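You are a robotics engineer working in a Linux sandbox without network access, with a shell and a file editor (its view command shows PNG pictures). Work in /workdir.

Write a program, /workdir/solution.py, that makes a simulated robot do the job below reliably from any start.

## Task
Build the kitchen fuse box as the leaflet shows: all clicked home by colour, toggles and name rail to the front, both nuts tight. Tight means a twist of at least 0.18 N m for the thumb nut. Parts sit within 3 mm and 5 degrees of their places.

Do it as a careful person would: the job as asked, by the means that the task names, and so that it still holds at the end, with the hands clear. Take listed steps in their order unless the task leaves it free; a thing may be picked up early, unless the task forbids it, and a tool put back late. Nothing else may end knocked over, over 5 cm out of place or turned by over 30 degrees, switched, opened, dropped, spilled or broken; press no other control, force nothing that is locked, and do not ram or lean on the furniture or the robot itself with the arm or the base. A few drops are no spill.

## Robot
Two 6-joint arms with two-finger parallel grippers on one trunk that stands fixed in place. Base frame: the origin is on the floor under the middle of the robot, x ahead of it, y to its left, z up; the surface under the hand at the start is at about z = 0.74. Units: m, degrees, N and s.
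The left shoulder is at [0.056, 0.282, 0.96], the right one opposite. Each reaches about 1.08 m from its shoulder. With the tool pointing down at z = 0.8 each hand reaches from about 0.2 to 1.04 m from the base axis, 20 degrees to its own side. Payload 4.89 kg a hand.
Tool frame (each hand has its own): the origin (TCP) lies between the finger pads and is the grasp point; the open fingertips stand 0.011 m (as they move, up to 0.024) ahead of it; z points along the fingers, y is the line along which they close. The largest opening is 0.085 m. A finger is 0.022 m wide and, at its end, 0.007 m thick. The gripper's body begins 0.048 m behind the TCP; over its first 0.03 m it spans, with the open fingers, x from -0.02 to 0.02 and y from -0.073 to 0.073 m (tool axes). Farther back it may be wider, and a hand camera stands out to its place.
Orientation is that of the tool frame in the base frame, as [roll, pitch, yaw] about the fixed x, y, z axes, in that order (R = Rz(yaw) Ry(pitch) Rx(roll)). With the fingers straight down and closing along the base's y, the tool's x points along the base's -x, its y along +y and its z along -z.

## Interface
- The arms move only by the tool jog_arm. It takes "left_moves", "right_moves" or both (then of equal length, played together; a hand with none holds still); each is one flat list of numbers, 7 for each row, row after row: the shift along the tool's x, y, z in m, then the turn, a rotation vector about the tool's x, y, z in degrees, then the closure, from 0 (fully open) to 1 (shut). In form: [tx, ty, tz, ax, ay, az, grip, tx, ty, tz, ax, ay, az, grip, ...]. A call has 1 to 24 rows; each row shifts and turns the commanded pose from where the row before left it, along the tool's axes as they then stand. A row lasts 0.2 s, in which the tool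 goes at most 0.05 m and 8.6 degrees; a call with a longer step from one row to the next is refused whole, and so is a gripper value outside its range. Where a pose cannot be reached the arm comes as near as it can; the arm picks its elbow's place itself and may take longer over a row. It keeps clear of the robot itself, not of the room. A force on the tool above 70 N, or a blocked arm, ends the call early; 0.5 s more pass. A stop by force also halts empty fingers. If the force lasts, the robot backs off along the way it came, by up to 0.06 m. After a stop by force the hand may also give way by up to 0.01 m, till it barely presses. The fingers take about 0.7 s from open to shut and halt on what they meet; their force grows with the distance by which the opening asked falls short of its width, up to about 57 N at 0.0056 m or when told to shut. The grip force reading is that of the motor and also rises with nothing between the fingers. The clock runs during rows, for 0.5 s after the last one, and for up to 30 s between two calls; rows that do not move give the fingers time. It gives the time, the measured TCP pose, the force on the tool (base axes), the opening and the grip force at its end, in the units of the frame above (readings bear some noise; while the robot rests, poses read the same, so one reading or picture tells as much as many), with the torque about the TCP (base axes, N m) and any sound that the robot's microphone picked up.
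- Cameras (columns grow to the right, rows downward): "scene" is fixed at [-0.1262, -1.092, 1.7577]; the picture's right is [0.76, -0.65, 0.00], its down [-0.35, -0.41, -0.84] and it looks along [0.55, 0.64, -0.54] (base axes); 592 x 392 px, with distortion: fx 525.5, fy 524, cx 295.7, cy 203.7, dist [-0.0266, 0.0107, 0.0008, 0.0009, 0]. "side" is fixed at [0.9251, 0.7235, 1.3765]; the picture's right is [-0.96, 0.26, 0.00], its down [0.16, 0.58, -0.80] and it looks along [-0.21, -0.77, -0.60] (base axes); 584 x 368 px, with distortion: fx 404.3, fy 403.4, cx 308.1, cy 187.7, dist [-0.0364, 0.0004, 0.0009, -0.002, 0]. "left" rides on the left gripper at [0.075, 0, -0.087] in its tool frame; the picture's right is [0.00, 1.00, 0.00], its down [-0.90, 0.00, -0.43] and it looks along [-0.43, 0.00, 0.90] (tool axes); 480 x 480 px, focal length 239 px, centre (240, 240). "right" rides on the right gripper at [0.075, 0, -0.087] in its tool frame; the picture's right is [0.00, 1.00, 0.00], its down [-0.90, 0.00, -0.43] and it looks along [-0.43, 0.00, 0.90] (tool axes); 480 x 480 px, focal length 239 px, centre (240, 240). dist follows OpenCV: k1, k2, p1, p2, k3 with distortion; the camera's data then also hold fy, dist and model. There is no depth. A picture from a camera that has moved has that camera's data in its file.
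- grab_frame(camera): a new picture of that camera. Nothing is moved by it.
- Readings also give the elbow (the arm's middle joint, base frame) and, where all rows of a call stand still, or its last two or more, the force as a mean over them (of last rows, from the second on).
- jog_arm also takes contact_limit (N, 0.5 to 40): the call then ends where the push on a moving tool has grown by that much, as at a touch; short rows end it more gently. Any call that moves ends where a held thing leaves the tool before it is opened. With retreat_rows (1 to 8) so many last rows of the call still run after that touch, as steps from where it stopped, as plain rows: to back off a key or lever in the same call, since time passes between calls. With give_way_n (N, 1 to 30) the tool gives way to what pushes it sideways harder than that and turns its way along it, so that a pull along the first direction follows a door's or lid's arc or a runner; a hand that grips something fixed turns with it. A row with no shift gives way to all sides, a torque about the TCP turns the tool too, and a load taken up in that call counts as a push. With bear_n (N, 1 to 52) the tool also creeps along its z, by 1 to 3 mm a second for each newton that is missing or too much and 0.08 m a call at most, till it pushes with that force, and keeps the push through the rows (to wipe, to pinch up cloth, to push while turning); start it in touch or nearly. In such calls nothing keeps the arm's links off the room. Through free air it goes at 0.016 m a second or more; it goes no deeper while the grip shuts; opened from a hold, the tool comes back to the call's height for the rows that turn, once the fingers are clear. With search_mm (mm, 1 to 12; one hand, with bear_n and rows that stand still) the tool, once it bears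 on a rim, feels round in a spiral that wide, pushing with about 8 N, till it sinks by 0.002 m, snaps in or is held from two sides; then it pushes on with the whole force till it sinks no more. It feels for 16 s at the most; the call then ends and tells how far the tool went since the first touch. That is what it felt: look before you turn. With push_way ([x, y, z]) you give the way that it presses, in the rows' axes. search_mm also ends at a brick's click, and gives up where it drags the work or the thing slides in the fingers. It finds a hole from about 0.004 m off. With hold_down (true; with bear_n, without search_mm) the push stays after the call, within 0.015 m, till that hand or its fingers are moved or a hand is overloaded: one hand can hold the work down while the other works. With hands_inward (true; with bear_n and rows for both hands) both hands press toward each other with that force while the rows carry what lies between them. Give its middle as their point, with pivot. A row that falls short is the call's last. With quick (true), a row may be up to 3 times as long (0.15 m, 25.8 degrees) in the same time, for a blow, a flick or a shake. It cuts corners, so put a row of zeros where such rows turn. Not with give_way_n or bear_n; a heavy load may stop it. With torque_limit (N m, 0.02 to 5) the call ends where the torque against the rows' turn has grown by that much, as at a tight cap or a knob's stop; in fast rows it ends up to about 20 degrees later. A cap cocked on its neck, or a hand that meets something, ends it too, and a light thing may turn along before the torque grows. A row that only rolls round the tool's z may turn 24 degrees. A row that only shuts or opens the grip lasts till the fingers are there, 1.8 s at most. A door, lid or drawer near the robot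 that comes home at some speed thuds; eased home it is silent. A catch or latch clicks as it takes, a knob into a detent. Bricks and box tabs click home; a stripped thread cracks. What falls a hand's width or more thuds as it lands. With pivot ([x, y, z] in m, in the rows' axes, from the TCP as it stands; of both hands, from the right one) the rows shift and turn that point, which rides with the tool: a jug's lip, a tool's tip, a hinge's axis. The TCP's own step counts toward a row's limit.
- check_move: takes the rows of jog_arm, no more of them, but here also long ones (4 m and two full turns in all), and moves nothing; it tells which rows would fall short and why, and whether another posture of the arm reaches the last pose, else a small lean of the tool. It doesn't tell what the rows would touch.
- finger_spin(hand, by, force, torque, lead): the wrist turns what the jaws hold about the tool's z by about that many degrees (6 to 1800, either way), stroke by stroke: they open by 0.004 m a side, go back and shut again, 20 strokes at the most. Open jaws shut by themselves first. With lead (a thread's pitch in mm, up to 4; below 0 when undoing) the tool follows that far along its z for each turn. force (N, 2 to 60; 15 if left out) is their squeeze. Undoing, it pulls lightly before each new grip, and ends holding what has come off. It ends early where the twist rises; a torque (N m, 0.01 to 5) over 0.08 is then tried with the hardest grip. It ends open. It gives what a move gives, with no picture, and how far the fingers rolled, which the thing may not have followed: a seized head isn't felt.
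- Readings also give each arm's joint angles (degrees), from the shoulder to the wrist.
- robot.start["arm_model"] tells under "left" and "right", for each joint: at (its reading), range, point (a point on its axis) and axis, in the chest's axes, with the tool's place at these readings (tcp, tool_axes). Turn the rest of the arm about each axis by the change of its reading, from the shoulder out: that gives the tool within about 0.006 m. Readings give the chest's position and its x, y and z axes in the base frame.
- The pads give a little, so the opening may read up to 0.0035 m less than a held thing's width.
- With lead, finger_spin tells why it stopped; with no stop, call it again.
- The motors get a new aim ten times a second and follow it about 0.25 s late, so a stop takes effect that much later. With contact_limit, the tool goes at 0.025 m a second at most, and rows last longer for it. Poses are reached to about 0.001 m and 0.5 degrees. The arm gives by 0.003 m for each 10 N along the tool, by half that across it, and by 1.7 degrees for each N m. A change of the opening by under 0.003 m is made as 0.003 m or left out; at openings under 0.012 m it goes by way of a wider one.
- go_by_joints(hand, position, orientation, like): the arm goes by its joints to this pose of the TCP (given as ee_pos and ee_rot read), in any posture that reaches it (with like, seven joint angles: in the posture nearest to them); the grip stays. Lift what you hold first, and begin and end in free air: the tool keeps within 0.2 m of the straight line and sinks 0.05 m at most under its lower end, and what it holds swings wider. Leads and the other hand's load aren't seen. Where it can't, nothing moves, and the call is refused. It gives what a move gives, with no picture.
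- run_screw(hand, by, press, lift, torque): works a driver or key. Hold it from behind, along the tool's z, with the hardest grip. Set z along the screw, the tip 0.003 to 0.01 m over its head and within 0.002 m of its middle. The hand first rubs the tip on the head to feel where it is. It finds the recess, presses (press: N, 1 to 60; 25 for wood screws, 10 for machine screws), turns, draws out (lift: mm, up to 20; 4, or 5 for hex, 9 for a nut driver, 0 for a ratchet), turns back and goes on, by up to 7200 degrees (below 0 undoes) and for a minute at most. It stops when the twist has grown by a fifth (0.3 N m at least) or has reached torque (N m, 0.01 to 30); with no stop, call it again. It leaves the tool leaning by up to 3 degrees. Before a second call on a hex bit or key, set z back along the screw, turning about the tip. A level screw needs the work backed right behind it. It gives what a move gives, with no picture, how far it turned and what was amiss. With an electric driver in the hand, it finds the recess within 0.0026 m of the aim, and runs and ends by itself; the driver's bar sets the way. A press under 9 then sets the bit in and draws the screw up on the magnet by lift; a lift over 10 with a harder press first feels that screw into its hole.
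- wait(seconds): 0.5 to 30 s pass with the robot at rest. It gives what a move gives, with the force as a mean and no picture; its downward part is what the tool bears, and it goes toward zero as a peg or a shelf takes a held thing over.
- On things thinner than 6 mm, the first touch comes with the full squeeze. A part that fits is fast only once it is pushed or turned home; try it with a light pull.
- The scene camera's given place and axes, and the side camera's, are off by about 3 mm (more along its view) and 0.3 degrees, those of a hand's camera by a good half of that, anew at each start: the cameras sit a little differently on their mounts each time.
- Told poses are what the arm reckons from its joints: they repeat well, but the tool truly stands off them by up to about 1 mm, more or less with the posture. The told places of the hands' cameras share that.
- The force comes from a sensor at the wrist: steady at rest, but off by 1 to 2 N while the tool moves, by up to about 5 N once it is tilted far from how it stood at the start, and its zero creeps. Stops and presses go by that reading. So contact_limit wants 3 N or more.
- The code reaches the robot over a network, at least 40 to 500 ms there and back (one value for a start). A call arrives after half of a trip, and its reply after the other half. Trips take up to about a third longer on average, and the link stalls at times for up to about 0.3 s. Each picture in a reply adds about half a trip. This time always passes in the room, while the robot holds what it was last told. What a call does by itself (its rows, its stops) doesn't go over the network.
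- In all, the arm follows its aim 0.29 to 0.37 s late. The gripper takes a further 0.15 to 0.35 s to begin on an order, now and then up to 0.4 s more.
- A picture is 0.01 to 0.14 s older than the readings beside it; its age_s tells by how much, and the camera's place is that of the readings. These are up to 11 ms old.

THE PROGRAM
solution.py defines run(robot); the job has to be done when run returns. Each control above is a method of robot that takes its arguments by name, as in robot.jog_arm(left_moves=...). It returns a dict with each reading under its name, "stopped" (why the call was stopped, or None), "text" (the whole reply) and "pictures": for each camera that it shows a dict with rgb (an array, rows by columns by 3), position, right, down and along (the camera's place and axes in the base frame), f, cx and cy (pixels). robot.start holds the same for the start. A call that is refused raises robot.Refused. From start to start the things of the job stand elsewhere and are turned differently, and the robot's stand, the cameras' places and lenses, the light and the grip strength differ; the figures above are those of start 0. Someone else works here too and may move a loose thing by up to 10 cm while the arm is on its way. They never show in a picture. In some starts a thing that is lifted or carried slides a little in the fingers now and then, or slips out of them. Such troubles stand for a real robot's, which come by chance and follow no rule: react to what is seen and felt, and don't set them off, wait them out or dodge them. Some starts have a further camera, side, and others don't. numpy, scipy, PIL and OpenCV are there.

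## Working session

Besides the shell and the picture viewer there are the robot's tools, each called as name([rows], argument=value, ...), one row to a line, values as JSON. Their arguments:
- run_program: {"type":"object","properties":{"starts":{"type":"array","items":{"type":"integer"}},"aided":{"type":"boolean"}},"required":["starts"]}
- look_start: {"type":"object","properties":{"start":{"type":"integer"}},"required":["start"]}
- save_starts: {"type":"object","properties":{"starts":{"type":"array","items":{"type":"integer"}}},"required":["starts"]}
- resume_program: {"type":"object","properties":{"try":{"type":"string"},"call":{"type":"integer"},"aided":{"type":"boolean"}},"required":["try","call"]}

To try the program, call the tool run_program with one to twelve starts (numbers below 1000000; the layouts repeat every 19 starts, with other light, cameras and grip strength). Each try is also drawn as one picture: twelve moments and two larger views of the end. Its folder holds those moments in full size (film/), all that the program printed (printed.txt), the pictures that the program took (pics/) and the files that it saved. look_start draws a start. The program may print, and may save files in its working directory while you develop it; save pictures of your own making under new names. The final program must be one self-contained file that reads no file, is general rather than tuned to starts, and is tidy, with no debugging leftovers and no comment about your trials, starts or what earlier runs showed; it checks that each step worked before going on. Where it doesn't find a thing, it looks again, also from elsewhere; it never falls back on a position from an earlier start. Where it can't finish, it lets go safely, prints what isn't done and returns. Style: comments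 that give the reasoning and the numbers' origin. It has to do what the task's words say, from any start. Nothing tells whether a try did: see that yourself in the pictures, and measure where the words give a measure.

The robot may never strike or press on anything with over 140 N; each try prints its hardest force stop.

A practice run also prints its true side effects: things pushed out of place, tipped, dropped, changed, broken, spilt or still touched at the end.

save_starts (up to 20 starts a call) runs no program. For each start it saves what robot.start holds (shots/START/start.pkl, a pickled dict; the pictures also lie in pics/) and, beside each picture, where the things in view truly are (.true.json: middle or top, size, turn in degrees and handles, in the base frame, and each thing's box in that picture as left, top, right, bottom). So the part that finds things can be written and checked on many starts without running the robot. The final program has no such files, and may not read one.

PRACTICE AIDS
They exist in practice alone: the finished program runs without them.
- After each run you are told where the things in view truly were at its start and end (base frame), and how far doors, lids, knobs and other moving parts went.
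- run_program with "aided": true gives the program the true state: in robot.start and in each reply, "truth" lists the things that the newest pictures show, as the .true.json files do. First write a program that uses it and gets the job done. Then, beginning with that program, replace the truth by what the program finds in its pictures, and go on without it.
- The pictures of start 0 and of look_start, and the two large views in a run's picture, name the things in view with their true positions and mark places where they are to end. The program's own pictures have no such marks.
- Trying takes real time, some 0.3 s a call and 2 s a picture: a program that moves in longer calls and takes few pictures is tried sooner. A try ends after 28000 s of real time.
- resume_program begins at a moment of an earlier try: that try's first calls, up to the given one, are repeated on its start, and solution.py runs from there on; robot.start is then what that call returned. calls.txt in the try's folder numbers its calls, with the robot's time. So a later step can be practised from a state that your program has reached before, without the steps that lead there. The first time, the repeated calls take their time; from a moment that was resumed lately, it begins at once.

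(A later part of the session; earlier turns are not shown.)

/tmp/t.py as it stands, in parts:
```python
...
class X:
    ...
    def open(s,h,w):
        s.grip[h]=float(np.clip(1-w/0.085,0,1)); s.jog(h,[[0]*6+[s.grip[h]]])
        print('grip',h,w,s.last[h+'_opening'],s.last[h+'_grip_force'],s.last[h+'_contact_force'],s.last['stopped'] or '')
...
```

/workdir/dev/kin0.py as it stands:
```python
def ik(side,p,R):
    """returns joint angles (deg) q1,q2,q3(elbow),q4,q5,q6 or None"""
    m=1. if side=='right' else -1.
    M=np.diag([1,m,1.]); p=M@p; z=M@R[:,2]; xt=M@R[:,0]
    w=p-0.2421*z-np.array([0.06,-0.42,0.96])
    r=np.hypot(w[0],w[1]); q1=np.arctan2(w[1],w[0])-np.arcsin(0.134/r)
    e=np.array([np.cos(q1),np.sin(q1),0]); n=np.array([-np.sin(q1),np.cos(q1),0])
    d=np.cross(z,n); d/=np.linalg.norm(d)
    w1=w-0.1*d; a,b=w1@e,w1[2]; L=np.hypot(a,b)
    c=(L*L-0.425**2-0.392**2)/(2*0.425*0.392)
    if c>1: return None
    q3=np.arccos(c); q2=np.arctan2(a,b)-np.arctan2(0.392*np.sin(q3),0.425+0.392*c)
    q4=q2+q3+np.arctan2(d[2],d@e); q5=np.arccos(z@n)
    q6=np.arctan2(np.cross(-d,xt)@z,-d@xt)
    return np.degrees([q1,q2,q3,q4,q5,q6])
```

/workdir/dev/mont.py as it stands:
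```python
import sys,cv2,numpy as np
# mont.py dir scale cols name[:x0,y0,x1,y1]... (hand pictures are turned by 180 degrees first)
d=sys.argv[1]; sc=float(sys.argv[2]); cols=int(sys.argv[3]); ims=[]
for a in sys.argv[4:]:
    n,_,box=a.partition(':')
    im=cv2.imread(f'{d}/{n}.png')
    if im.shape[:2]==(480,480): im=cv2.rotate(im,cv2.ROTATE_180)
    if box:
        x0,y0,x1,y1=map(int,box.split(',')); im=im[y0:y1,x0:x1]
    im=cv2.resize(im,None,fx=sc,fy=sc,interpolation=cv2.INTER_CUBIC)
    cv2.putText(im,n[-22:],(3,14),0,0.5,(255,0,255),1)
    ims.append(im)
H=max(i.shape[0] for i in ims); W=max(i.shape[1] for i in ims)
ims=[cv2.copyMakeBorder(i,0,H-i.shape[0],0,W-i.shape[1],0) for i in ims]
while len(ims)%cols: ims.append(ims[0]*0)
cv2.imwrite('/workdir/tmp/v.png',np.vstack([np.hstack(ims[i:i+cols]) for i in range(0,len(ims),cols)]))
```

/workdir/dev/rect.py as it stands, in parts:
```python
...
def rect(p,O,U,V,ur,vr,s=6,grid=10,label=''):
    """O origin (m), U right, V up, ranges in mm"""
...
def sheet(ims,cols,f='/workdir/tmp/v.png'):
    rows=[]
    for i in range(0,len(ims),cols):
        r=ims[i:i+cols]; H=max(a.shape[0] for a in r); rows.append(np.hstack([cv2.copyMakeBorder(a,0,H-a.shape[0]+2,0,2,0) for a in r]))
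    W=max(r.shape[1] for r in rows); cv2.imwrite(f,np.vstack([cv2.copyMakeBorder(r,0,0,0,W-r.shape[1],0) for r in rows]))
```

View /workdir/tmp/v.png

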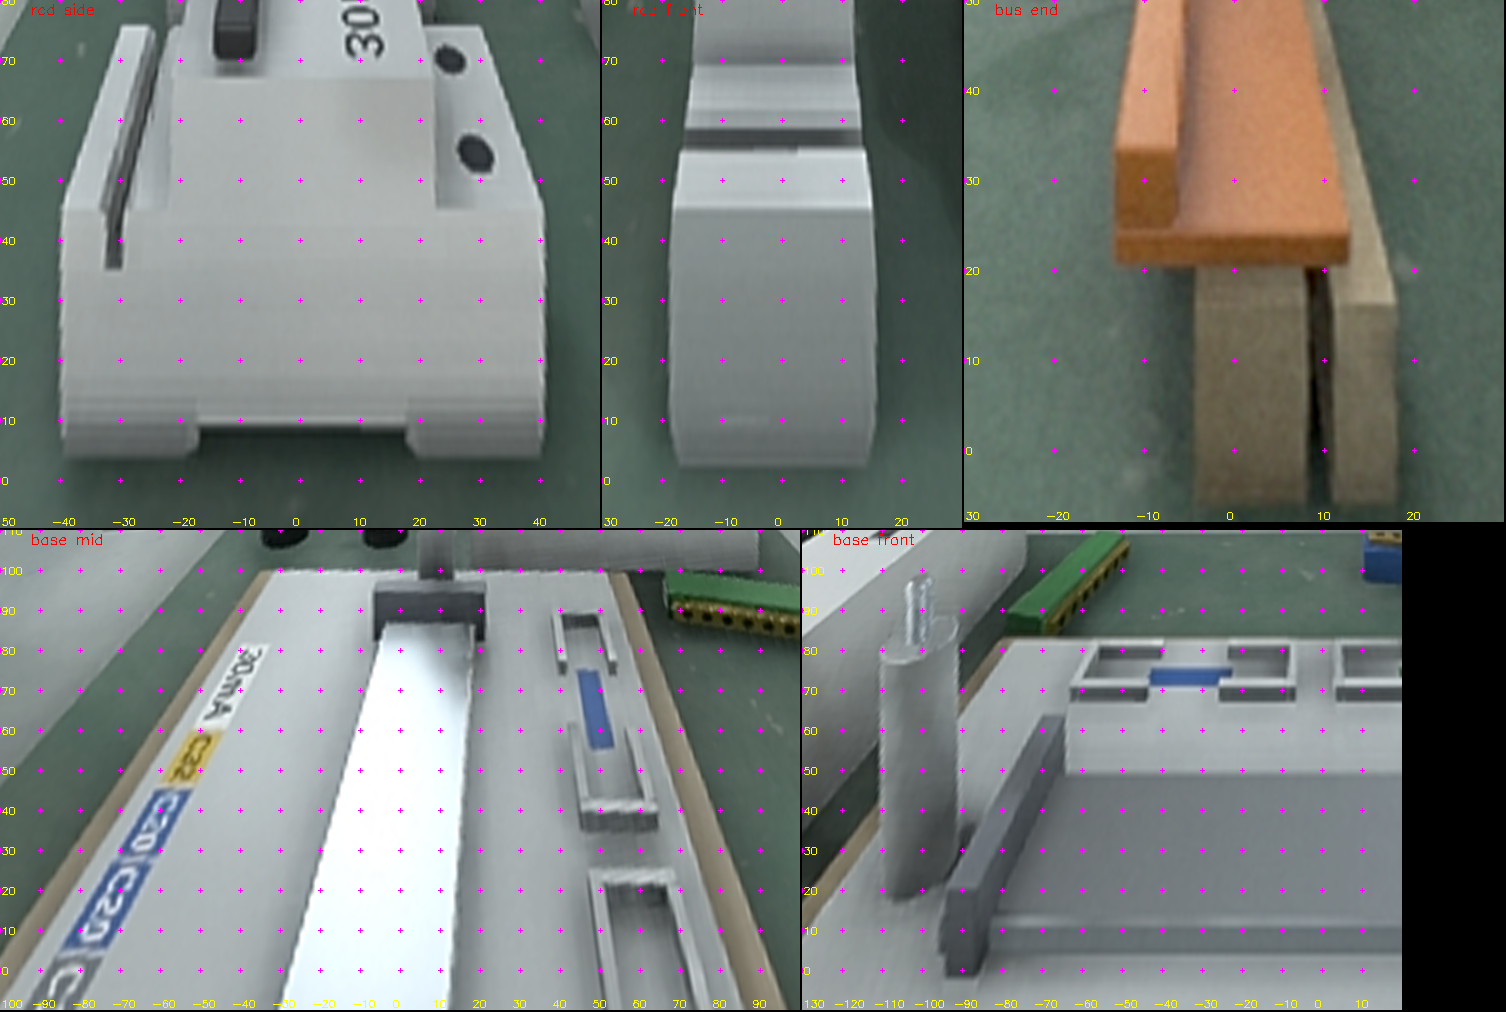

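```bash
mkdir -p /workdir/src; cd /workdir/src; cat > a_geom.py <<'E'
import itertools

import cv2
import numpy as np
from scipy.spatial import ConvexHull
from scipy.spatial.transform import Rotation

# Lengths are mm and angles degrees throughout; only the robot's own calls are in m. A pose is a 4 x 4 matrix.
X, Y, Z = np.eye(3)


# ---------------------------------------------------------------------------------------------------- poses

def turn(vector):
    """The rotation matrix of a rotation vector in degrees."""
    return cv2.Rodrigues(np.radians(np.asarray(vector, float)))[0]


def turn_of(rotation):
    """The rotation vector, in degrees, of a rotation matrix."""
    return np.degrees(Rotation.from_matrix(rotation[:3, :3]).as_rotvec())


def pose(place=(0, 0, 0), rotation=None):
    result = np.eye(4)
    result[:3, 3] = place
    if rotation is not None:
        result[:3, :3] = rotation
    return result


def inverse(frame):
    return pose(-frame[:3, :3].T @ frame[:3, 3], frame[:3, :3].T)


def apply(frame, points):
    return np.asarray(points, float) @ frame[:3, :3].T + frame[:3, 3]


def shifted(frame, by):
    return pose(frame[:3, 3] + by, frame[:3, :3])


def turned(frame, vector, about):
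    """The frame turned by a rotation vector (world axes) about a point."""
    rotation = turn(vector)
    return pose(about + rotation @ (frame[:3, 3] - about), rotation @ frame[:3, :3])


def apart(a, b):
    """The distance and the angle between two poses."""
    cosine = (np.trace(a[:3, :3].T @ b[:3, :3]) - 1) / 2
    return np.linalg.norm(a[:3, 3] - b[:3, 3]), np.degrees(np.arccos(np.clip(cosine, -1, 1)))


def unit(vector):
    return np.asarray(vector, float) / (np.linalg.norm(vector, axis=-1, keepdims=True) + 1e-12)


# ---------------------------------------------------------------------------------------------------- shapes

def box(xs, ys, zs, colour):
    return np.array(list(itertools.product(xs, ys, zs)), float), colour


def prism(xs, outline, colour):
    """A convex outline in y and z, drawn out along x."""
    return np.array([(x, y, z) for x in xs for y, z in outline], float), colour


def cylinder(x, y, radius, zs, colour, sides=20):
    angles = np.arange(sides) * 2 * np.pi / sides
    return np.array([(x + radius * np.cos(a), y + radius * np.sin(a), z) for z in zs for a in angles]), colour


def both(span):
    """A span and its mirror image."""
    return [tuple(span), (-span[1], -span[0])]


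class Shape:
    """A rigid thing as a union of coloured convex solids, with what ray casting and edge fitting need of it."""

    def __init__(self, solids, spacing=3.0):
        planes, self.first, edges = [], [], []
        for corners, _ in solids:
            hull = ConvexHull(corners)
            self.first.append(sum(map(len, planes)))
            planes.append(hull.equations[np.unique(hull.equations.round(4) + 0.0, axis=0, return_index=True)[1]])
            offset = sum(len(c) for c, _ in solids[:len(planes) - 1])
            for i, (triangle, neighbours) in enumerate(zip(hull.simplices, hull.neighbors)):
                for k, j in enumerate(neighbours):
                    if i < j and hull.equations[i, :3] @ hull.equations[j, :3] < 0.9999:
                        edges.append(np.delete(triangle, k) + offset)
        self.solid_of = np.repeat(np.arange(len(solids)), [len(p) for p in planes])
        self.normals, self.offsets = np.vstack(planes)[:, :3], np.vstack(planes)[:, 3]
        self.colours = np.array([COLOURS[colour] for _, colour in solids], float)
        self.names = np.array([colour for _, colour in solids])
        self.corners = np.vstack([corners for corners, _ in solids])
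        self.low, self.high = self.corners.min(0), self.corners.max(0)
        self.middle, self.radius = (self.low + self.high) / 2, np.linalg.norm(self.high - self.low) / 2
        # Points along the edges, without those that lie buried in another solid or come twice.
        ends, shares = [], []
        for a, b in edges:
            count = int(np.linalg.norm(self.corners[b] - self.corners[a]) / spacing + 0.4)
            ends += [(a, b)] * count
            shares += list((np.arange(count) + 0.5) / max(count, 1))
        ends, shares = np.array(ends), np.array(shares)[:, None]
        points = self.corners[ends[:, 0]] * (1 - shares) + self.corners[ends[:, 1]] * shares
        keep = np.unique(points.round(1) + 0.0, axis=0, return_index=True)[1]
        keep = np.sort(keep[self.distance(points[keep]) > -0.05])
        self.ends, self.shares, self.edge_points = ends[keep], shares[keep], points[keep]
        self.edge_ways = unit(self.corners[self.ends[:, 1]] - self.corners[self.ends[:, 0]])

    def distance(self, points):
        """How far the points are outside (never overrated); below zero inside."""
        return np.maximum.reduceat(points @ self.normals.T + self.offsets, self.first, axis=1).min(1)

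    def cast(self, origin, ways):
        """For rays from one origin: how far each goes to its first hit (inf for none) and which face that is."""
        slope = ways @ self.normals.T
        slope[np.abs(slope) < 1e-9] = 1e-9
        reach = -(self.normals @ origin + self.offsets) / slope
        entries = np.where(slope < 0, reach, -np.inf)
        enter = np.maximum.reduceat(entries, self.first, axis=1)
        leave = np.minimum.reduceat(np.where(slope > 0, reach, np.inf), self.first, axis=1)
        enter[(enter > leave) | (enter < 0)] = np.inf
        solid = enter.argmin(1)
        return enter.min(1), np.where(self.solid_of == solid[:, None], entries, -np.inf).argmax(1)
E
cat > /workdir/dev/fitdim.py <<'E'
import sys,pickle,glob,time
sys.path.insert(0,'/workdir/src')
import numpy as np
COLOURS=dict(white=(205,205,203),plate=(165,168,170),wood=(140,124,95),steel=(130,135,140),dark=(75,78,82),black=(35,35,35),mat=(62,90,72),table=(150,158,152),
 blue=(45,85,170),green=(50,125,55),yellow=(190,155,35),red=(160,45,40),grey=(95,100,105),orange=(205,115,50),brass=(135,108,45),wall=(180,180,178),cover=(195,195,188),label=(200,200,198),cab=(110,112,112),cabw=(170,168,162))
exec(open('/workdir/src/a_geom.py').read())
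np.set_printoptions(precision=2,suppress=True,linewidth=180)
P0=dict(
 wood_x=130,wood_y=90,wood_z=12,pl_x=120,pl_y=80,pl_z=16,pl_c=0, rail_y=17.5,rail_c=0,rail_z=23.5,st_in=72.5,st_out=78.5,st_y=22,st_z=38,st_c=0,
 post_x=101,post_y=0,post_r=9,post_z=79,stud_r=3,stud_z=99,h_x=42,h_y=62,h_in=35.5,h_out=38.5,h_iy=7.5,h_oy=10.5,h_z=24,h_gap=14,mk_x=15,mk_y=4.5,
 lab_y=-68,lab_h=5,lab_x0=-72,lab_p=18,
 d_w=8.75,r_w=17.6,d_y=41,d_sh=44,d_ny=22.5,d_nz=66,t0=-14.5,t1=-7.5,t_z=73,t_in=3.5,f_in=17.9,f_z=5,sl0=-32.5,sl1=-29.5,sl_z=34,d_ch=1.0,
 b_x=35,b_y=7,b_z=19,br_x=33,br_y=4.5,br_z=22,
 c_x=118,c_y=78,c_z=60,w_x=73,w_y0=-23.5,w_y1=23.5,n_x=73,n_y0=-47,n_y1=-33,n_z=73,ho_x=101,ho_y=0,ho_r=4,c_t=3,
 u_x=71,u_y0=-13,u_y1=13,u_z0=8,u_z1=11,ri_x=71,ri_y1=-6,ri_z=21,re_x=75,re_y0=-4,re_y1=18,re_z=21,re_s0=8,re_s1=11,
 nut_r=13.5,nut_z=14,nut_h=3,mat_x=400,mat_y0=-140,mat_y1=200)
def shapes(p):
    g=type('G',(),p); S={}
    s=[box((-g.wood_x,g.wood_x),(-g.wood_y,g.wood_y),(0,g.wood_z),'wood'),box((-g.pl_x,g.pl_x),(g.pl_c-g.pl_y,g.pl_c+g.pl_y),(g.wood_z,g.pl_z),'plate'),
       box((-g.st_in,g.st_in),(g.rail_c-g.rail_y,g.rail_c+g.rail_y),(g.pl_z,g.rail_z),'steel')]
    for k,c in((-1,'blue'),(1,'green')):
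        s+=[box((k*g.st_in,k*g.st_out),(g.st_c-g.st_y,g.st_c+g.st_y),(g.pl_z,g.st_z),'dark'),cylinder(k*g.post_x,g.post_y,g.post_r,(g.pl_z,g.post_z),'plate'),cylinder(k*g.post_x,g.post_y,g.stud_r,(g.post_z,g.stud_z),'steel',12)]
        s.append(box((k*g.h_x-g.mk_x,k*g.h_x+g.mk_x),(g.h_y-g.mk_y,g.h_y+g.mk_y),(g.pl_z-1,g.pl_z+0.1),c))
        for e in(-1,1):
            s.append(box((k*g.h_x+e*g.h_in,k*g.h_x+e*g.h_out),(g.h_y-g.h_oy,g.h_y+g.h_oy),(g.pl_z,g.h_z),'wall'))
            for f in(-1,1): s.append(box((k*g.h_x+e*g.h_gap,k*g.h_x+e*g.h_in),(g.h_y+f*g.h_iy,g.h_y+f*g.h_oy),(g.pl_z,g.h_z),'wall'))
    s.append(box((g.lab_x0+0.5,g.lab_x0+2*g.lab_p-0.5),(g.lab_y-g.lab_h,g.lab_y+g.lab_h),(g.pl_z-1,g.pl_z+0.1),'label'))
    for i,c in enumerate(['yellow','blue','blue','grey','grey','red']):
        s.append(box((g.lab_x0+(2+i)*g.lab_p+0.5,g.lab_x0+(3+i)*g.lab_p-0.5),(g.lab_y-g.lab_h,g.lab_y+g.lab_h),(g.pl_z-1,g.pl_z+0.1),c))
    S['base']=s
    for n,w,c in[('rcd',g.r_w,'white')]+[(c,g.d_w,c) for c in('blue','red','grey','yellow')]:
        xs=(-w,w); fx=(-w+g.d_ch,w-g.d_ch)
        S[n]=[box(fx,ys,(0,g.f_z),'white') for ys in both((g.f_in,g.d_y))]+[box(xs,(-g.d_y,g.d_y),(g.f_z,g.sl_z),'white'),box(xs,(-g.d_y,g.sl0),(g.sl_z,g.d_sh),'white'),box(xs,(g.sl1,g.d_y),(g.sl_z,g.d_sh),'white'),
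          box(xs,(-g.d_ny,g.d_ny),(g.d_sh,g.d_nz),c),box((-w+g.t_in,w-g.t_in),(g.t0,g.t1),(g.d_nz,g.t_z),'black')]
    for n,c in(('nbar','blue'),('ebar','green')):
        S[n]=[box((-g.b_x,g.b_x),(-g.b_y,g.b_y),(0,g.b_z),c),box((-g.br_x,g.br_x),(-g.br_y,g.br_y),(g.b_z,g.br_z),'brass')]
    zs=(g.c_z-g.c_t,g.c_z)
    s=[box((-g.c_x,g.c_x),(-g.c_y,g.w_y0),zs,'cover'),box((-g.c_x,g.c_x),(g.w_y1,g.c_y),zs,'cover')]+[box(xs,(g.w_y0,g.w_y1),zs,'cover') for xs in both((g.w_x,g.c_x))]
    s+=[box(xs,(-g.c_y,g.c_y),(0,zs[0]),'cover') for xs in both((g.c_x-3,g.c_x))]+[box((-g.c_x,g.c_x),ys,(0,zs[0]),'cover') for ys in both((g.c_y-3,g.c_y))]
    s+=[box((-g.n_x,g.n_x),(g.n_y0,g.n_y1),(g.c_z,g.n_z),'steel')]+[box((k*g.ho_x-g.ho_r,k*g.ho_x+g.ho_r),(g.ho_y-g.ho_r,g.ho_y+g.ho_r),(g.c_z-1,g.c_z+0.1),'dark') for k in(-1,1)]
    S['cover']=s
    S['bus']=[box((-g.u_x,g.u_x),(g.u_y0,g.u_y1),(g.u_z0,g.u_z1),'orange'),box((-g.ri_x,g.ri_x),(g.u_y0,g.ri_y1),(g.u_z1,g.ri_z),'orange')]
    S['mat']=[box((-g.mat_x,g.mat_x),(g.mat_y0,g.mat_y1),(-4,0),'mat')]+[box((-315-g.re_x,-315+g.re_x),(-79+a,-79+b),(0,g.re_z),'wood') for a,b in((g.re_y0,g.re_s0),(g.re_s1,g.re_y1))]
    S['nut']=[cylinder(0,0,g.nut_r,(0,g.nut_z),'black',32)]
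    S['table']=[box((-420,420),(-400,600),(-30,-11),'table')]
    return S
def load(f):
    p=pickle.load(open(f,'rb')); cam=pose(np.array(p['position'])*1000,Rotation.from_matrix(np.stack([p['right'],p['down'],p['along']],1)).as_matrix())
    return dict(name=f.split('/')[-1][:-4],img=p['rgb'].astype(np.float32),cam=cam,f=p['f'])
def cast(scene,o,d):
    T=np.full(len(d),np.inf); C=np.full((len(d),3),np.nan); N=np.zeros((len(d),3))
    for sh,W in scene:
        c=apply(W,sh.middle)-o; near=np.where(np.linalg.norm(np.cross(d,c),axis=1)<sh.radius)[0]
        if not len(near): continue
        t,f=sh.cast(apply(inverse(W),o),d[near]@W[:3,:3]); m=t<T[near]; i=near[m]
        T[i]=t[m]; N[i]=sh.normals[f[m]]@W[:3,:3].T; C[i]=sh.colours[sh.solid_of[f[m]]]*(0.75+0.25*N[i,2:])
    return T,C,N
def project(v,cam,Pw):
    q=apply(inverse(cam),Pw); return q[:,:2]/q[:,2:]*v['f']+239.5,q[:,2]
def rays(v,cam,uv): return unit(np.c_[(uv-239.5)/v['f'],np.ones(len(uv))])@cam[:3,:3].T
def match(v,cam,scene,k,r):
    sh,W=scene[k]; Pw=apply(W,sh.edge_points); uv,z=project(v,cam,Pw); u2,_=project(v,cam,Pw+sh.edge_ways@W[:3,:3].T)
    ok=(z>30)&(z<330)&(uv.min(1)>8)&(uv[:,0]<472)&((uv[:,1]<270)|((uv[:,1]<395)&(abs(uv[:,0]-240)<75)))&(np.linalg.norm(u2-uv,axis=1)>0.3*v['f']/z)
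    i=np.where(ok)[0]
    if not len(i): return i,np.zeros((0,2)),np.zeros((0,2)),np.zeros(0)
    t=unit(u2-uv)[i]; n=np.c_[-t[:,1],t[:,0]]; uv=uv[i]; d=np.linalg.norm(Pw[i]-cam[:3,3],axis=1)
    Ta,Ca,Na=cast(scene,cam[:3,3],rays(v,cam,uv-0.3*n)); Tb,Cb,Nb=cast(scene,cam[:3,3],rays(v,cam,uv+0.3*n))
    _,Ca2,_=cast(scene,cam[:3,3],rays(v,cam,uv-2*n)); _,Cb2,_=cast(scene,cam[:3,3],rays(v,cam,uv+2*n))
    diff=Cb-Ca; mag=np.linalg.norm(diff,axis=1)
    ok=(abs(np.minimum(Ta,Tb)-d)<1.0)&(mag>20)&(np.linalg.norm(Ca2-Ca,axis=1)<12)&(np.linalg.norm(Cb2-Cb,axis=1)<12)
    i,t,n,uv,diff,mag=i[ok],t[ok],n[ok],uv[ok],diff[ok],mag[ok]
    if not len(i): return i,np.zeros((0,2)),np.zeros((0,2)),np.zeros(0)
    s=np.arange(-r-1,r+1.01,0.5); prof=0
    for a in(-1,0,1):
        q=(uv[:,None]+s[None,:,None]*n[:,None]+a*t[:,None]).astype(np.float32); prof=prof+cv2.remap(v['img'],q[...,0],q[...,1],cv2.INTER_CUBIC)/3
    g=np.einsum('nsc,nc->ns',prof[:,2:]-prof[:,:-2],unit(diff)); s=s[1:-1]
    pk=(g[:,1:-1]>=g[:,:-2])&(g[:,1:-1]>g[:,2:]); sc=np.where(pk,np.minimum(g[:,1:-1],mag[:,None]*0.5)*np.exp(-0.5*(s[1:-1]/r)**2),0); j=sc.argmax(1)+1; a=np.arange(len(j))
    g0,g1,g2=g[a,j-1],g[a,j],g[a,j+1]; off=s[j]+0.25*(g0-g2)/(g0-2*g1+g2-1e-6); ok=(sc.max(1)>6)
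    return i[ok],n[ok],(uv+off[:,None]*n)[ok],np.minimum(1,g1[ok]/25)
E
cat > /workdir/dev/fit1.py <<'E'
exec(open('/workdir/dev/fitdim.py').read())
import json,os
B=pose((655,-50,751),turn((0,0,-90)))
objs=[('base',(0,0,0),0),('rcd',(200,-50,0),0),('blue',(270,-50,0),0),('red',(322,-50,0),0),('grey',(375,-50,0),0),('blue',(190,80,0),0),('grey',(260,80,0),0),('yellow',(330,80,0),0),('nbar',(60,155,0),-6),
 ('cover',(-277,90,0),0),('bus',(-315,-79,13),0),('nut',(-190,-100,0),0),('nut',(-190,-40,0),0),('mat',(0,0,0),0),('table',(0,0,0),0)]
views=[load(f) for f in sorted(glob.glob('/workdir/runs/004_start2/*.pkl')) if 'leaf' not in f and 'cab' not in f]
for v in views: v['h']=int(v['name'][:3] in('cov','bus'))
p=dict(P0); 
if os.path.exists('dims.json'): p.update(json.load(open('dims.json')))
p.update(eval(sys.argv[2]) if len(sys.argv)>2 else {})
keys=list(p); mount=np.load('mount.npy') if os.path.exists('mount.npy') else np.zeros((2,6)); vd=np.zeros((len(views),6)); od=np.zeros((len(objs),3))
def W(k): n,q,a=objs[k]; return B@pose(np.array(q)+[*od[k,:2],0],turn((0,0,a+od[k,2])))
def CAM(j): m=mount[views[j]['h']]+vd[j]; return views[j]['cam']@pose(m[:3],turn(m[3:]))
for r in eval(sys.argv[1]):
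    raw=shapes(p); S={n:Shape(s) for n,s in raw.items()}; scene=[(S[o[0]],W(k)) for k,o in enumerate(objs)]
    dC={n:[] for n in S}
    for key in keys:
        r2=shapes({**p,key:p[key]+0.01})
        for n in S: dC[n].append((np.vstack([c for c,_ in r2[n]])-S[n].corners)/0.01)
    dC={n:np.array(a) for n,a in dC.items()}
    nk=len(keys); NP=nk+12+6*len(views)+3*len(objs); J=[];R=[];Wt=[]
    for j,v in enumerate(views):
        cam=CAM(j)
        for k,o in enumerate(objs[:-1]):
            i,n,q,w=match(v,cam,scene,k,r)
            if not len(i): continue
            sh,Wk=scene[k]; Pw=apply(Wk,sh.edge_points[i]); c=apply(inverse(cam),Pw); uv,z=project(v,cam,Pw)
            G=v['f']/z[:,None]*np.c_[n,-(n*c[:,:2]).sum(1)/z]; Gw=G@cam[:3,:3].T; Go=Gw@Wk[:3,:3]
            A=np.zeros((len(i),NP),np.float32); d=dC[o[0]]; dp=d[:,sh.ends[i,0]]*(1-sh.shares[i])+d[:,sh.ends[i,1]]*sh.shares[i]
            A[:,:nk]=np.einsum('knc,nc->nk',dp,Go); m=np.c_[-G,-np.cross(c,G)*np.pi/180]
            A[:,nk+6*v['h']:nk+6*v['h']+6]=m; A[:,nk+12+6*j:nk+18+6*j]=m; o0=nk+12+6*len(views)+3*k
            A[:,o0:o0+2]=(Gw@B[:3,:3])[:,:2]; A[:,o0+2]=np.cross(Pw-Wk[:3,3],Gw)[:,2]*np.pi/180
            J.append(A);R.append(((q-uv)*n).sum(1));Wt.append(w)
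    J=np.vstack(J);R=np.hstack(R);Wt=np.hstack(Wt)
    so=np.array([[0.05,0.05,0.05] if o[0] not in('nbar','bus') else [0.4,0.4,0.4] for o in objs]).ravel()
    sig=np.r_[np.full(nk,2.),[2,2,2,.2,.2,.2]*2,[.4,.4,.4,.04,.04,.04]*len(views),so]; cur=np.r_[np.zeros(nk),mount.ravel(),vd.ravel(),od.ravel()]
    x=np.zeros(NP)
    for it in range(6):
        e=R-J@x; w=(Wt/(1+(e/(r/5))**2)).astype(np.float32)*2; H=(J.T*w)@J+np.diag(sig**-2); x=np.linalg.solve(H,J.T@(w*R)-cur/sig**2)
    for i,key in enumerate(keys): p[key]=float(p[key]+x[i])
    mount+=x[nk:nk+12].reshape(2,6); vd+=x[nk+12:nk+12+6*len(views)].reshape(-1,6); od+=x[nk+12+6*len(views):].reshape(-1,3)
    print(r,len(R),np.median(abs(e)).round(3),mount.ravel())
sd=np.sqrt(np.diag(np.linalg.inv(H)))
print(' '.join(f"{k}={p[k]:.1f}"+('?' if sd[i]>0.5 else '') for i,k in enumerate(keys))); print('view sd',vd.std(0),'od',od[[8,10]].ravel())
json.dump(p,open('dims.json','w')); np.save('mount.npy',mount)
pickle.dump({v['name']:CAM(j) for j,v in enumerate(views)},open('cams.pkl','wb'))
for j,v in enumerate(views):
    cam=CAM(j); im=cv2.resize(v['img'][...,::-1].astype(np.uint8),None,fx=3,fy=3,interpolation=cv2.INTER_CUBIC)
    for sh,Wk in scene[:-1]:
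        Pw=apply(Wk,sh.edge_points); uv,z=project(v,cam,Pw); d=np.linalg.norm(Pw-cam[:3,3],axis=1); T,_,_=cast(scene,cam[:3,3],unit(Pw-cam[:3,3]))
        for a in uv[(z>20)&(T>d-0.5)]: cv2.circle(im,tuple(((a+0.5)*3).astype(int).clip(-9,9999).tolist()),1,(255,0,255),-1)
    cv2.imwrite(f"/workdir/tmp/o_{v['name']}.png",cv2.rotate(im,cv2.ROTATE_180))
E
cd /workdir/dev; rm -f dims.json mount.npy; time python3 fit1.py "[8,8,6,5,4,3,2]" && python3 mont.py ../tmp 0.6 2 o_base0:200,420,1240,1200 o_base4:200,420,1240,1200 o_cov1:200,420,1240,1200 o_base2:200,420,1240,1200
```

```text
8 23729 0.342 [-1.47  0.33 -1.95  0.11  0.03 -0.    0.62 -0.44  2.56 -0.03  0.04  0.02]
8 23429 0.223 [-1.51  0.41 -2.27  0.13  0.01 -0.01  0.65 -0.45  2.53 -0.03  0.05  0.03]
6 23690 0.182 [-1.38  0.49 -2.24  0.15 -0.02 -0.01  0.7  -0.49  2.57 -0.04  0.03  0.03]
5 23764 0.169 [-1.39  0.5  -2.25  0.15 -0.01 -0.01  0.7  -0.5   2.53 -0.05  0.03  0.03]
4 23649 0.161 [-1.37  0.51 -2.26  0.14 -0.01 -0.01  0.7  -0.46  2.53 -0.05  0.03  0.03]
3 23502 0.153 [-1.35  0.53 -2.29  0.14 -0.02 -0.01  0.7  -0.45  2.51 -0.05  0.03  0.03]
2 23250 0.144 [-1.33  0.56 -2.33  0.14 -0.02 -0.02  0.72 -0.42  2.48 -0.05  0.02  0.02]
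wood_x=129.7 wood_y=89.7 wood_z=16.9 pl_x=117.6 pl_y=77.5 pl_z=25.4 pl_c=-0.1 rail_y=18.0 rail_c=0.4 rail_z=32.1 st_in=73.0 st_out=79.7 st_y=21.7 st_z=45.2 st_c=0.1 post_x=100.1 post_y=0.2 post_r=8.1 post_z=83.2 stud_r=2.7 stud_z=99.0? h_x=45.0 h_y=59.2 h_in=35.5 h_out=38.4 h_iy=7.6 h_oy=10.4 h_z=31.3 h_gap=12.2 mk_x=15.0 mk_y=4.0 lab_y=-66.0 lab_h=5.4 lab_x0=-72.2 lab_p=18.0 d_w=8.2 r_w=17.2 d_y=41.2 d_sh=43.8 d_ny=22.5 d_nz=66.0 t0=-15.4 t1=-8.6 t_z=72.3 t_in=3.1 f_in=17.7 f_z=6.7 sl0=-34.6 sl1=-31.2 sl_z=31.8 d_ch=0.9 b_x=34.7 b_y=6.9 b_z=17.1 br_x=31.8 br_y=3.9 br_z=21.3 c_x=118.2 c_y=78.2 c_z=60.3 w_x=73.3 w_y0=-23.7 w_y1=23.8 n_x=72.5 n_y0=-45.0 n_y1=-36.6 n_z=73.8 ho_x=99.9 ho_y=-0.1 ho_r=4.2 c_t=3.0? u_x=71.0 u_y0=-12.9 u_y1=12.8 u_z0=8.3 u_z1=11.7 ri_x=70.8 ri_y1=-6.2 ri_z=20.6 re_x=74.9 re_y0=-3.8 re_y1=16.9 re_z=20.7 re_s0=7.6 re_s1=10.3 nut_r=13.5 nut_z=13.9 nut_h=3.0? mat_x=399.1 mat_y0=-139.7 mat_y1=199.0
view sd [0.57 0.39 0.41 0.04 0.03 0.02] od [ 0.02 -0.1   0.06  0.04 -0.    0.02]
real	0m17.135s
user	0m30.514s
sys	0m0.797s
```

```bash
cd /workdir/dev; python3 fit1.py "[5,4,3,3,2,2]" "dict(pl_z=24,wood_z=18,h_z=32,rail_z=31.5,post_z=81)" | tail -3 && python3 mont.py ../tmp 0.75 2 o_base0:200,520,1240,1200 o_base3:200,420,1240,1100 o_base5:200,450,1240,1130 o_cov3:200,420,1240,1100
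```

```text
2 23335 0.142 [-1.32  0.56 -2.33  0.14 -0.02 -0.02  0.71 -0.39  2.45 -0.05  0.02  0.03]
wood_x=129.7 wood_y=89.7 wood_z=16.9 pl_x=117.6 pl_y=77.5 pl_z=25.4 pl_c=-0.1 rail_y=18.0 rail_c=0.4 rail_z=32.1 st_in=73.0 st_out=79.7 st_y=21.7 st_z=45.2 st_c=0.1 post_x=100.0 post_y=0.2 post_r=8.1 post_z=83.2 stud_r=2.7 stud_z=99.0? h_x=45.0 h_y=59.2 h_in=35.5 h_out=38.4 h_iy=7.6 h_oy=10.4 h_z=31.3 h_gap=12.2 mk_x=15.0 mk_y=4.0 lab_y=-66.0 lab_h=5.4 lab_x0=-72.2 lab_p=18.0 d_w=8.2 r_w=17.2 d_y=41.2 d_sh=43.9 d_ny=22.5 d_nz=66.0 t0=-15.4 t1=-8.6 t_z=72.3 t_in=3.1 f_in=17.7 f_z=6.7 sl0=-34.7 sl1=-31.2 sl_z=31.8 d_ch=0.9 b_x=34.7 b_y=6.9 b_z=17.1 br_x=31.8 br_y=3.9 br_z=21.4 c_x=118.2 c_y=78.2 c_z=60.3 w_x=73.3 w_y0=-23.7 w_y1=23.8 n_x=73.5 n_y0=-43.9 n_y1=-36.1 n_z=71.7 ho_x=100.0 ho_y=-0.1 ho_r=4.2 c_t=3.0? u_x=71.0 u_y0=-13.0 u_y1=12.8 u_z0=8.3 u_z1=11.7 ri_x=70.9 ri_y1=-6.2 ri_z=20.6 re_x=74.9 re_y0=-3.7 re_y1=16.9 re_z=20.7 re_s0=7.7 re_s1=10.3 nut_r=13.5 nut_z=13.9 nut_h=3.0? mat_x=399.2 mat_y0=-139.7 mat_y1=199.0
view sd [0.57 0.39 0.41 0.04 0.03 0.02] od [ 0.01 -0.11  0.05  0.02 -0.    0.02]
```

View /workdir/tmp/v.png

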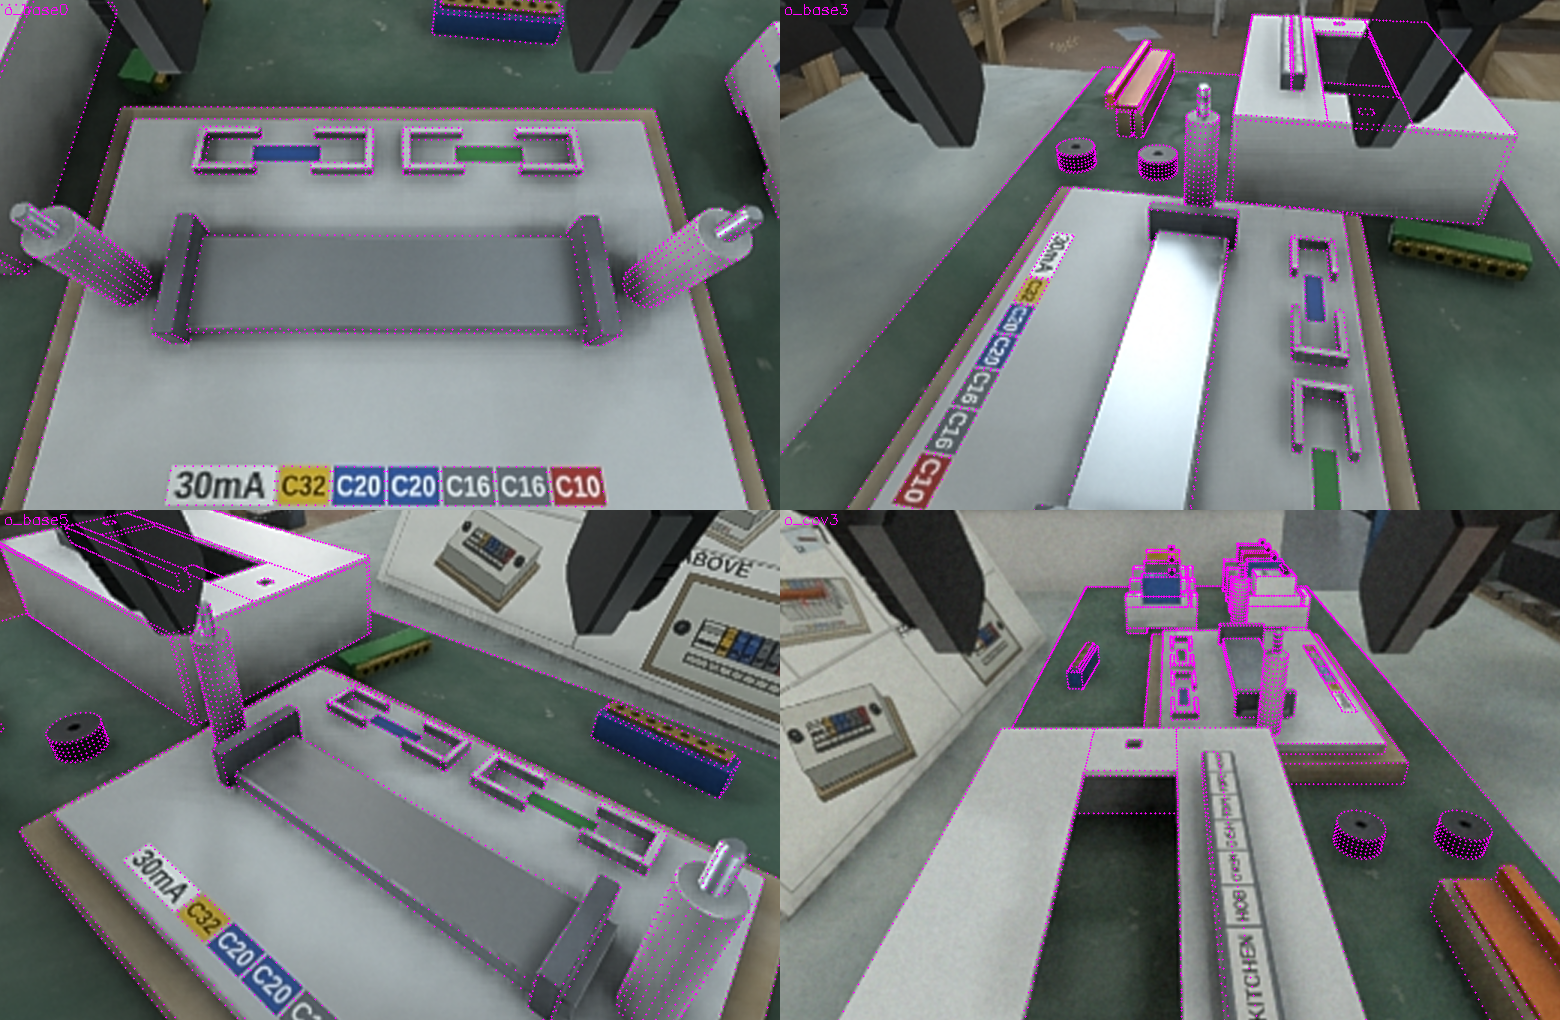

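```bash
cd /workdir
cd dev; cat > m.py <<'E'
from rect import *
import json
ims=[]
BOX={0:(755,0),1:(755,50),2:(655,-50),3:(755,-50),4:(805,-50),5:(705,100),6:(655,-50),7:(805,100),8:(705,50),9:(855,-100),10:(655,50),11:(655,50),12:(805,50),13:(805,0),14:(705,50),15:(805,-100),16:(655,-50),17:(755,0),18:(855,-50)}
json.dump(BOX,open('box.json','w'))
for i in range(19):
    d=load(f'/workdir/shots/{i}/start.pkl'); B=np.array([*BOX[i],740])/1000
    best=max(['scene','side'],key=lambda c:-d['pictures'][c]['along'][2]+0.5*d['pictures'][c]['along'][0])
    ims.append(rect(d['pictures'][best],B,[0,-1,0],[1,0,0],(-550,550),(-450,550),s=0.3,grid=100,label=f'{i}'))
sheet(ims,5)
E
python3 m.py
```

```text
(no output)
```

View /workdir/tmp/v.png

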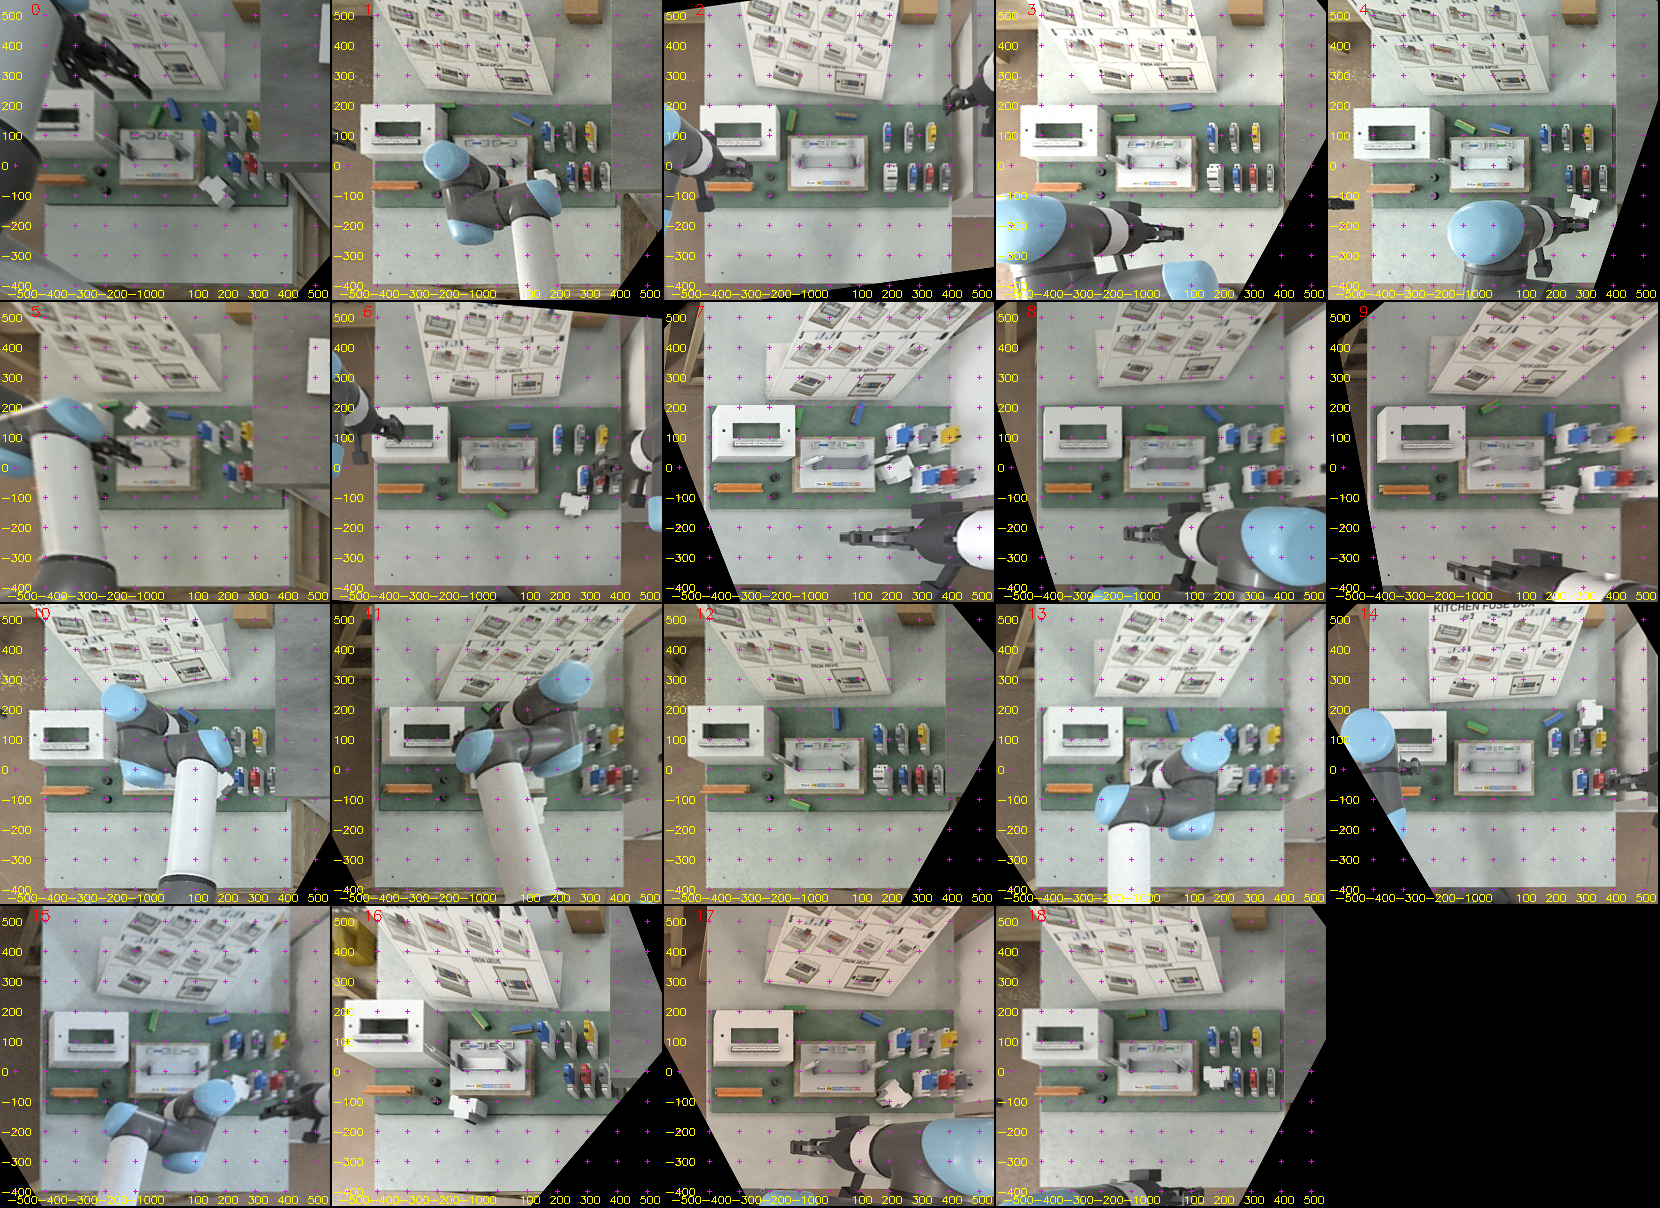

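```bash
cd /workdir; python3 dev/mont.py runs/004_start2 1 3 cab0 cab1 cab2 cov0 base0 base1
```

```text
(no output)
```

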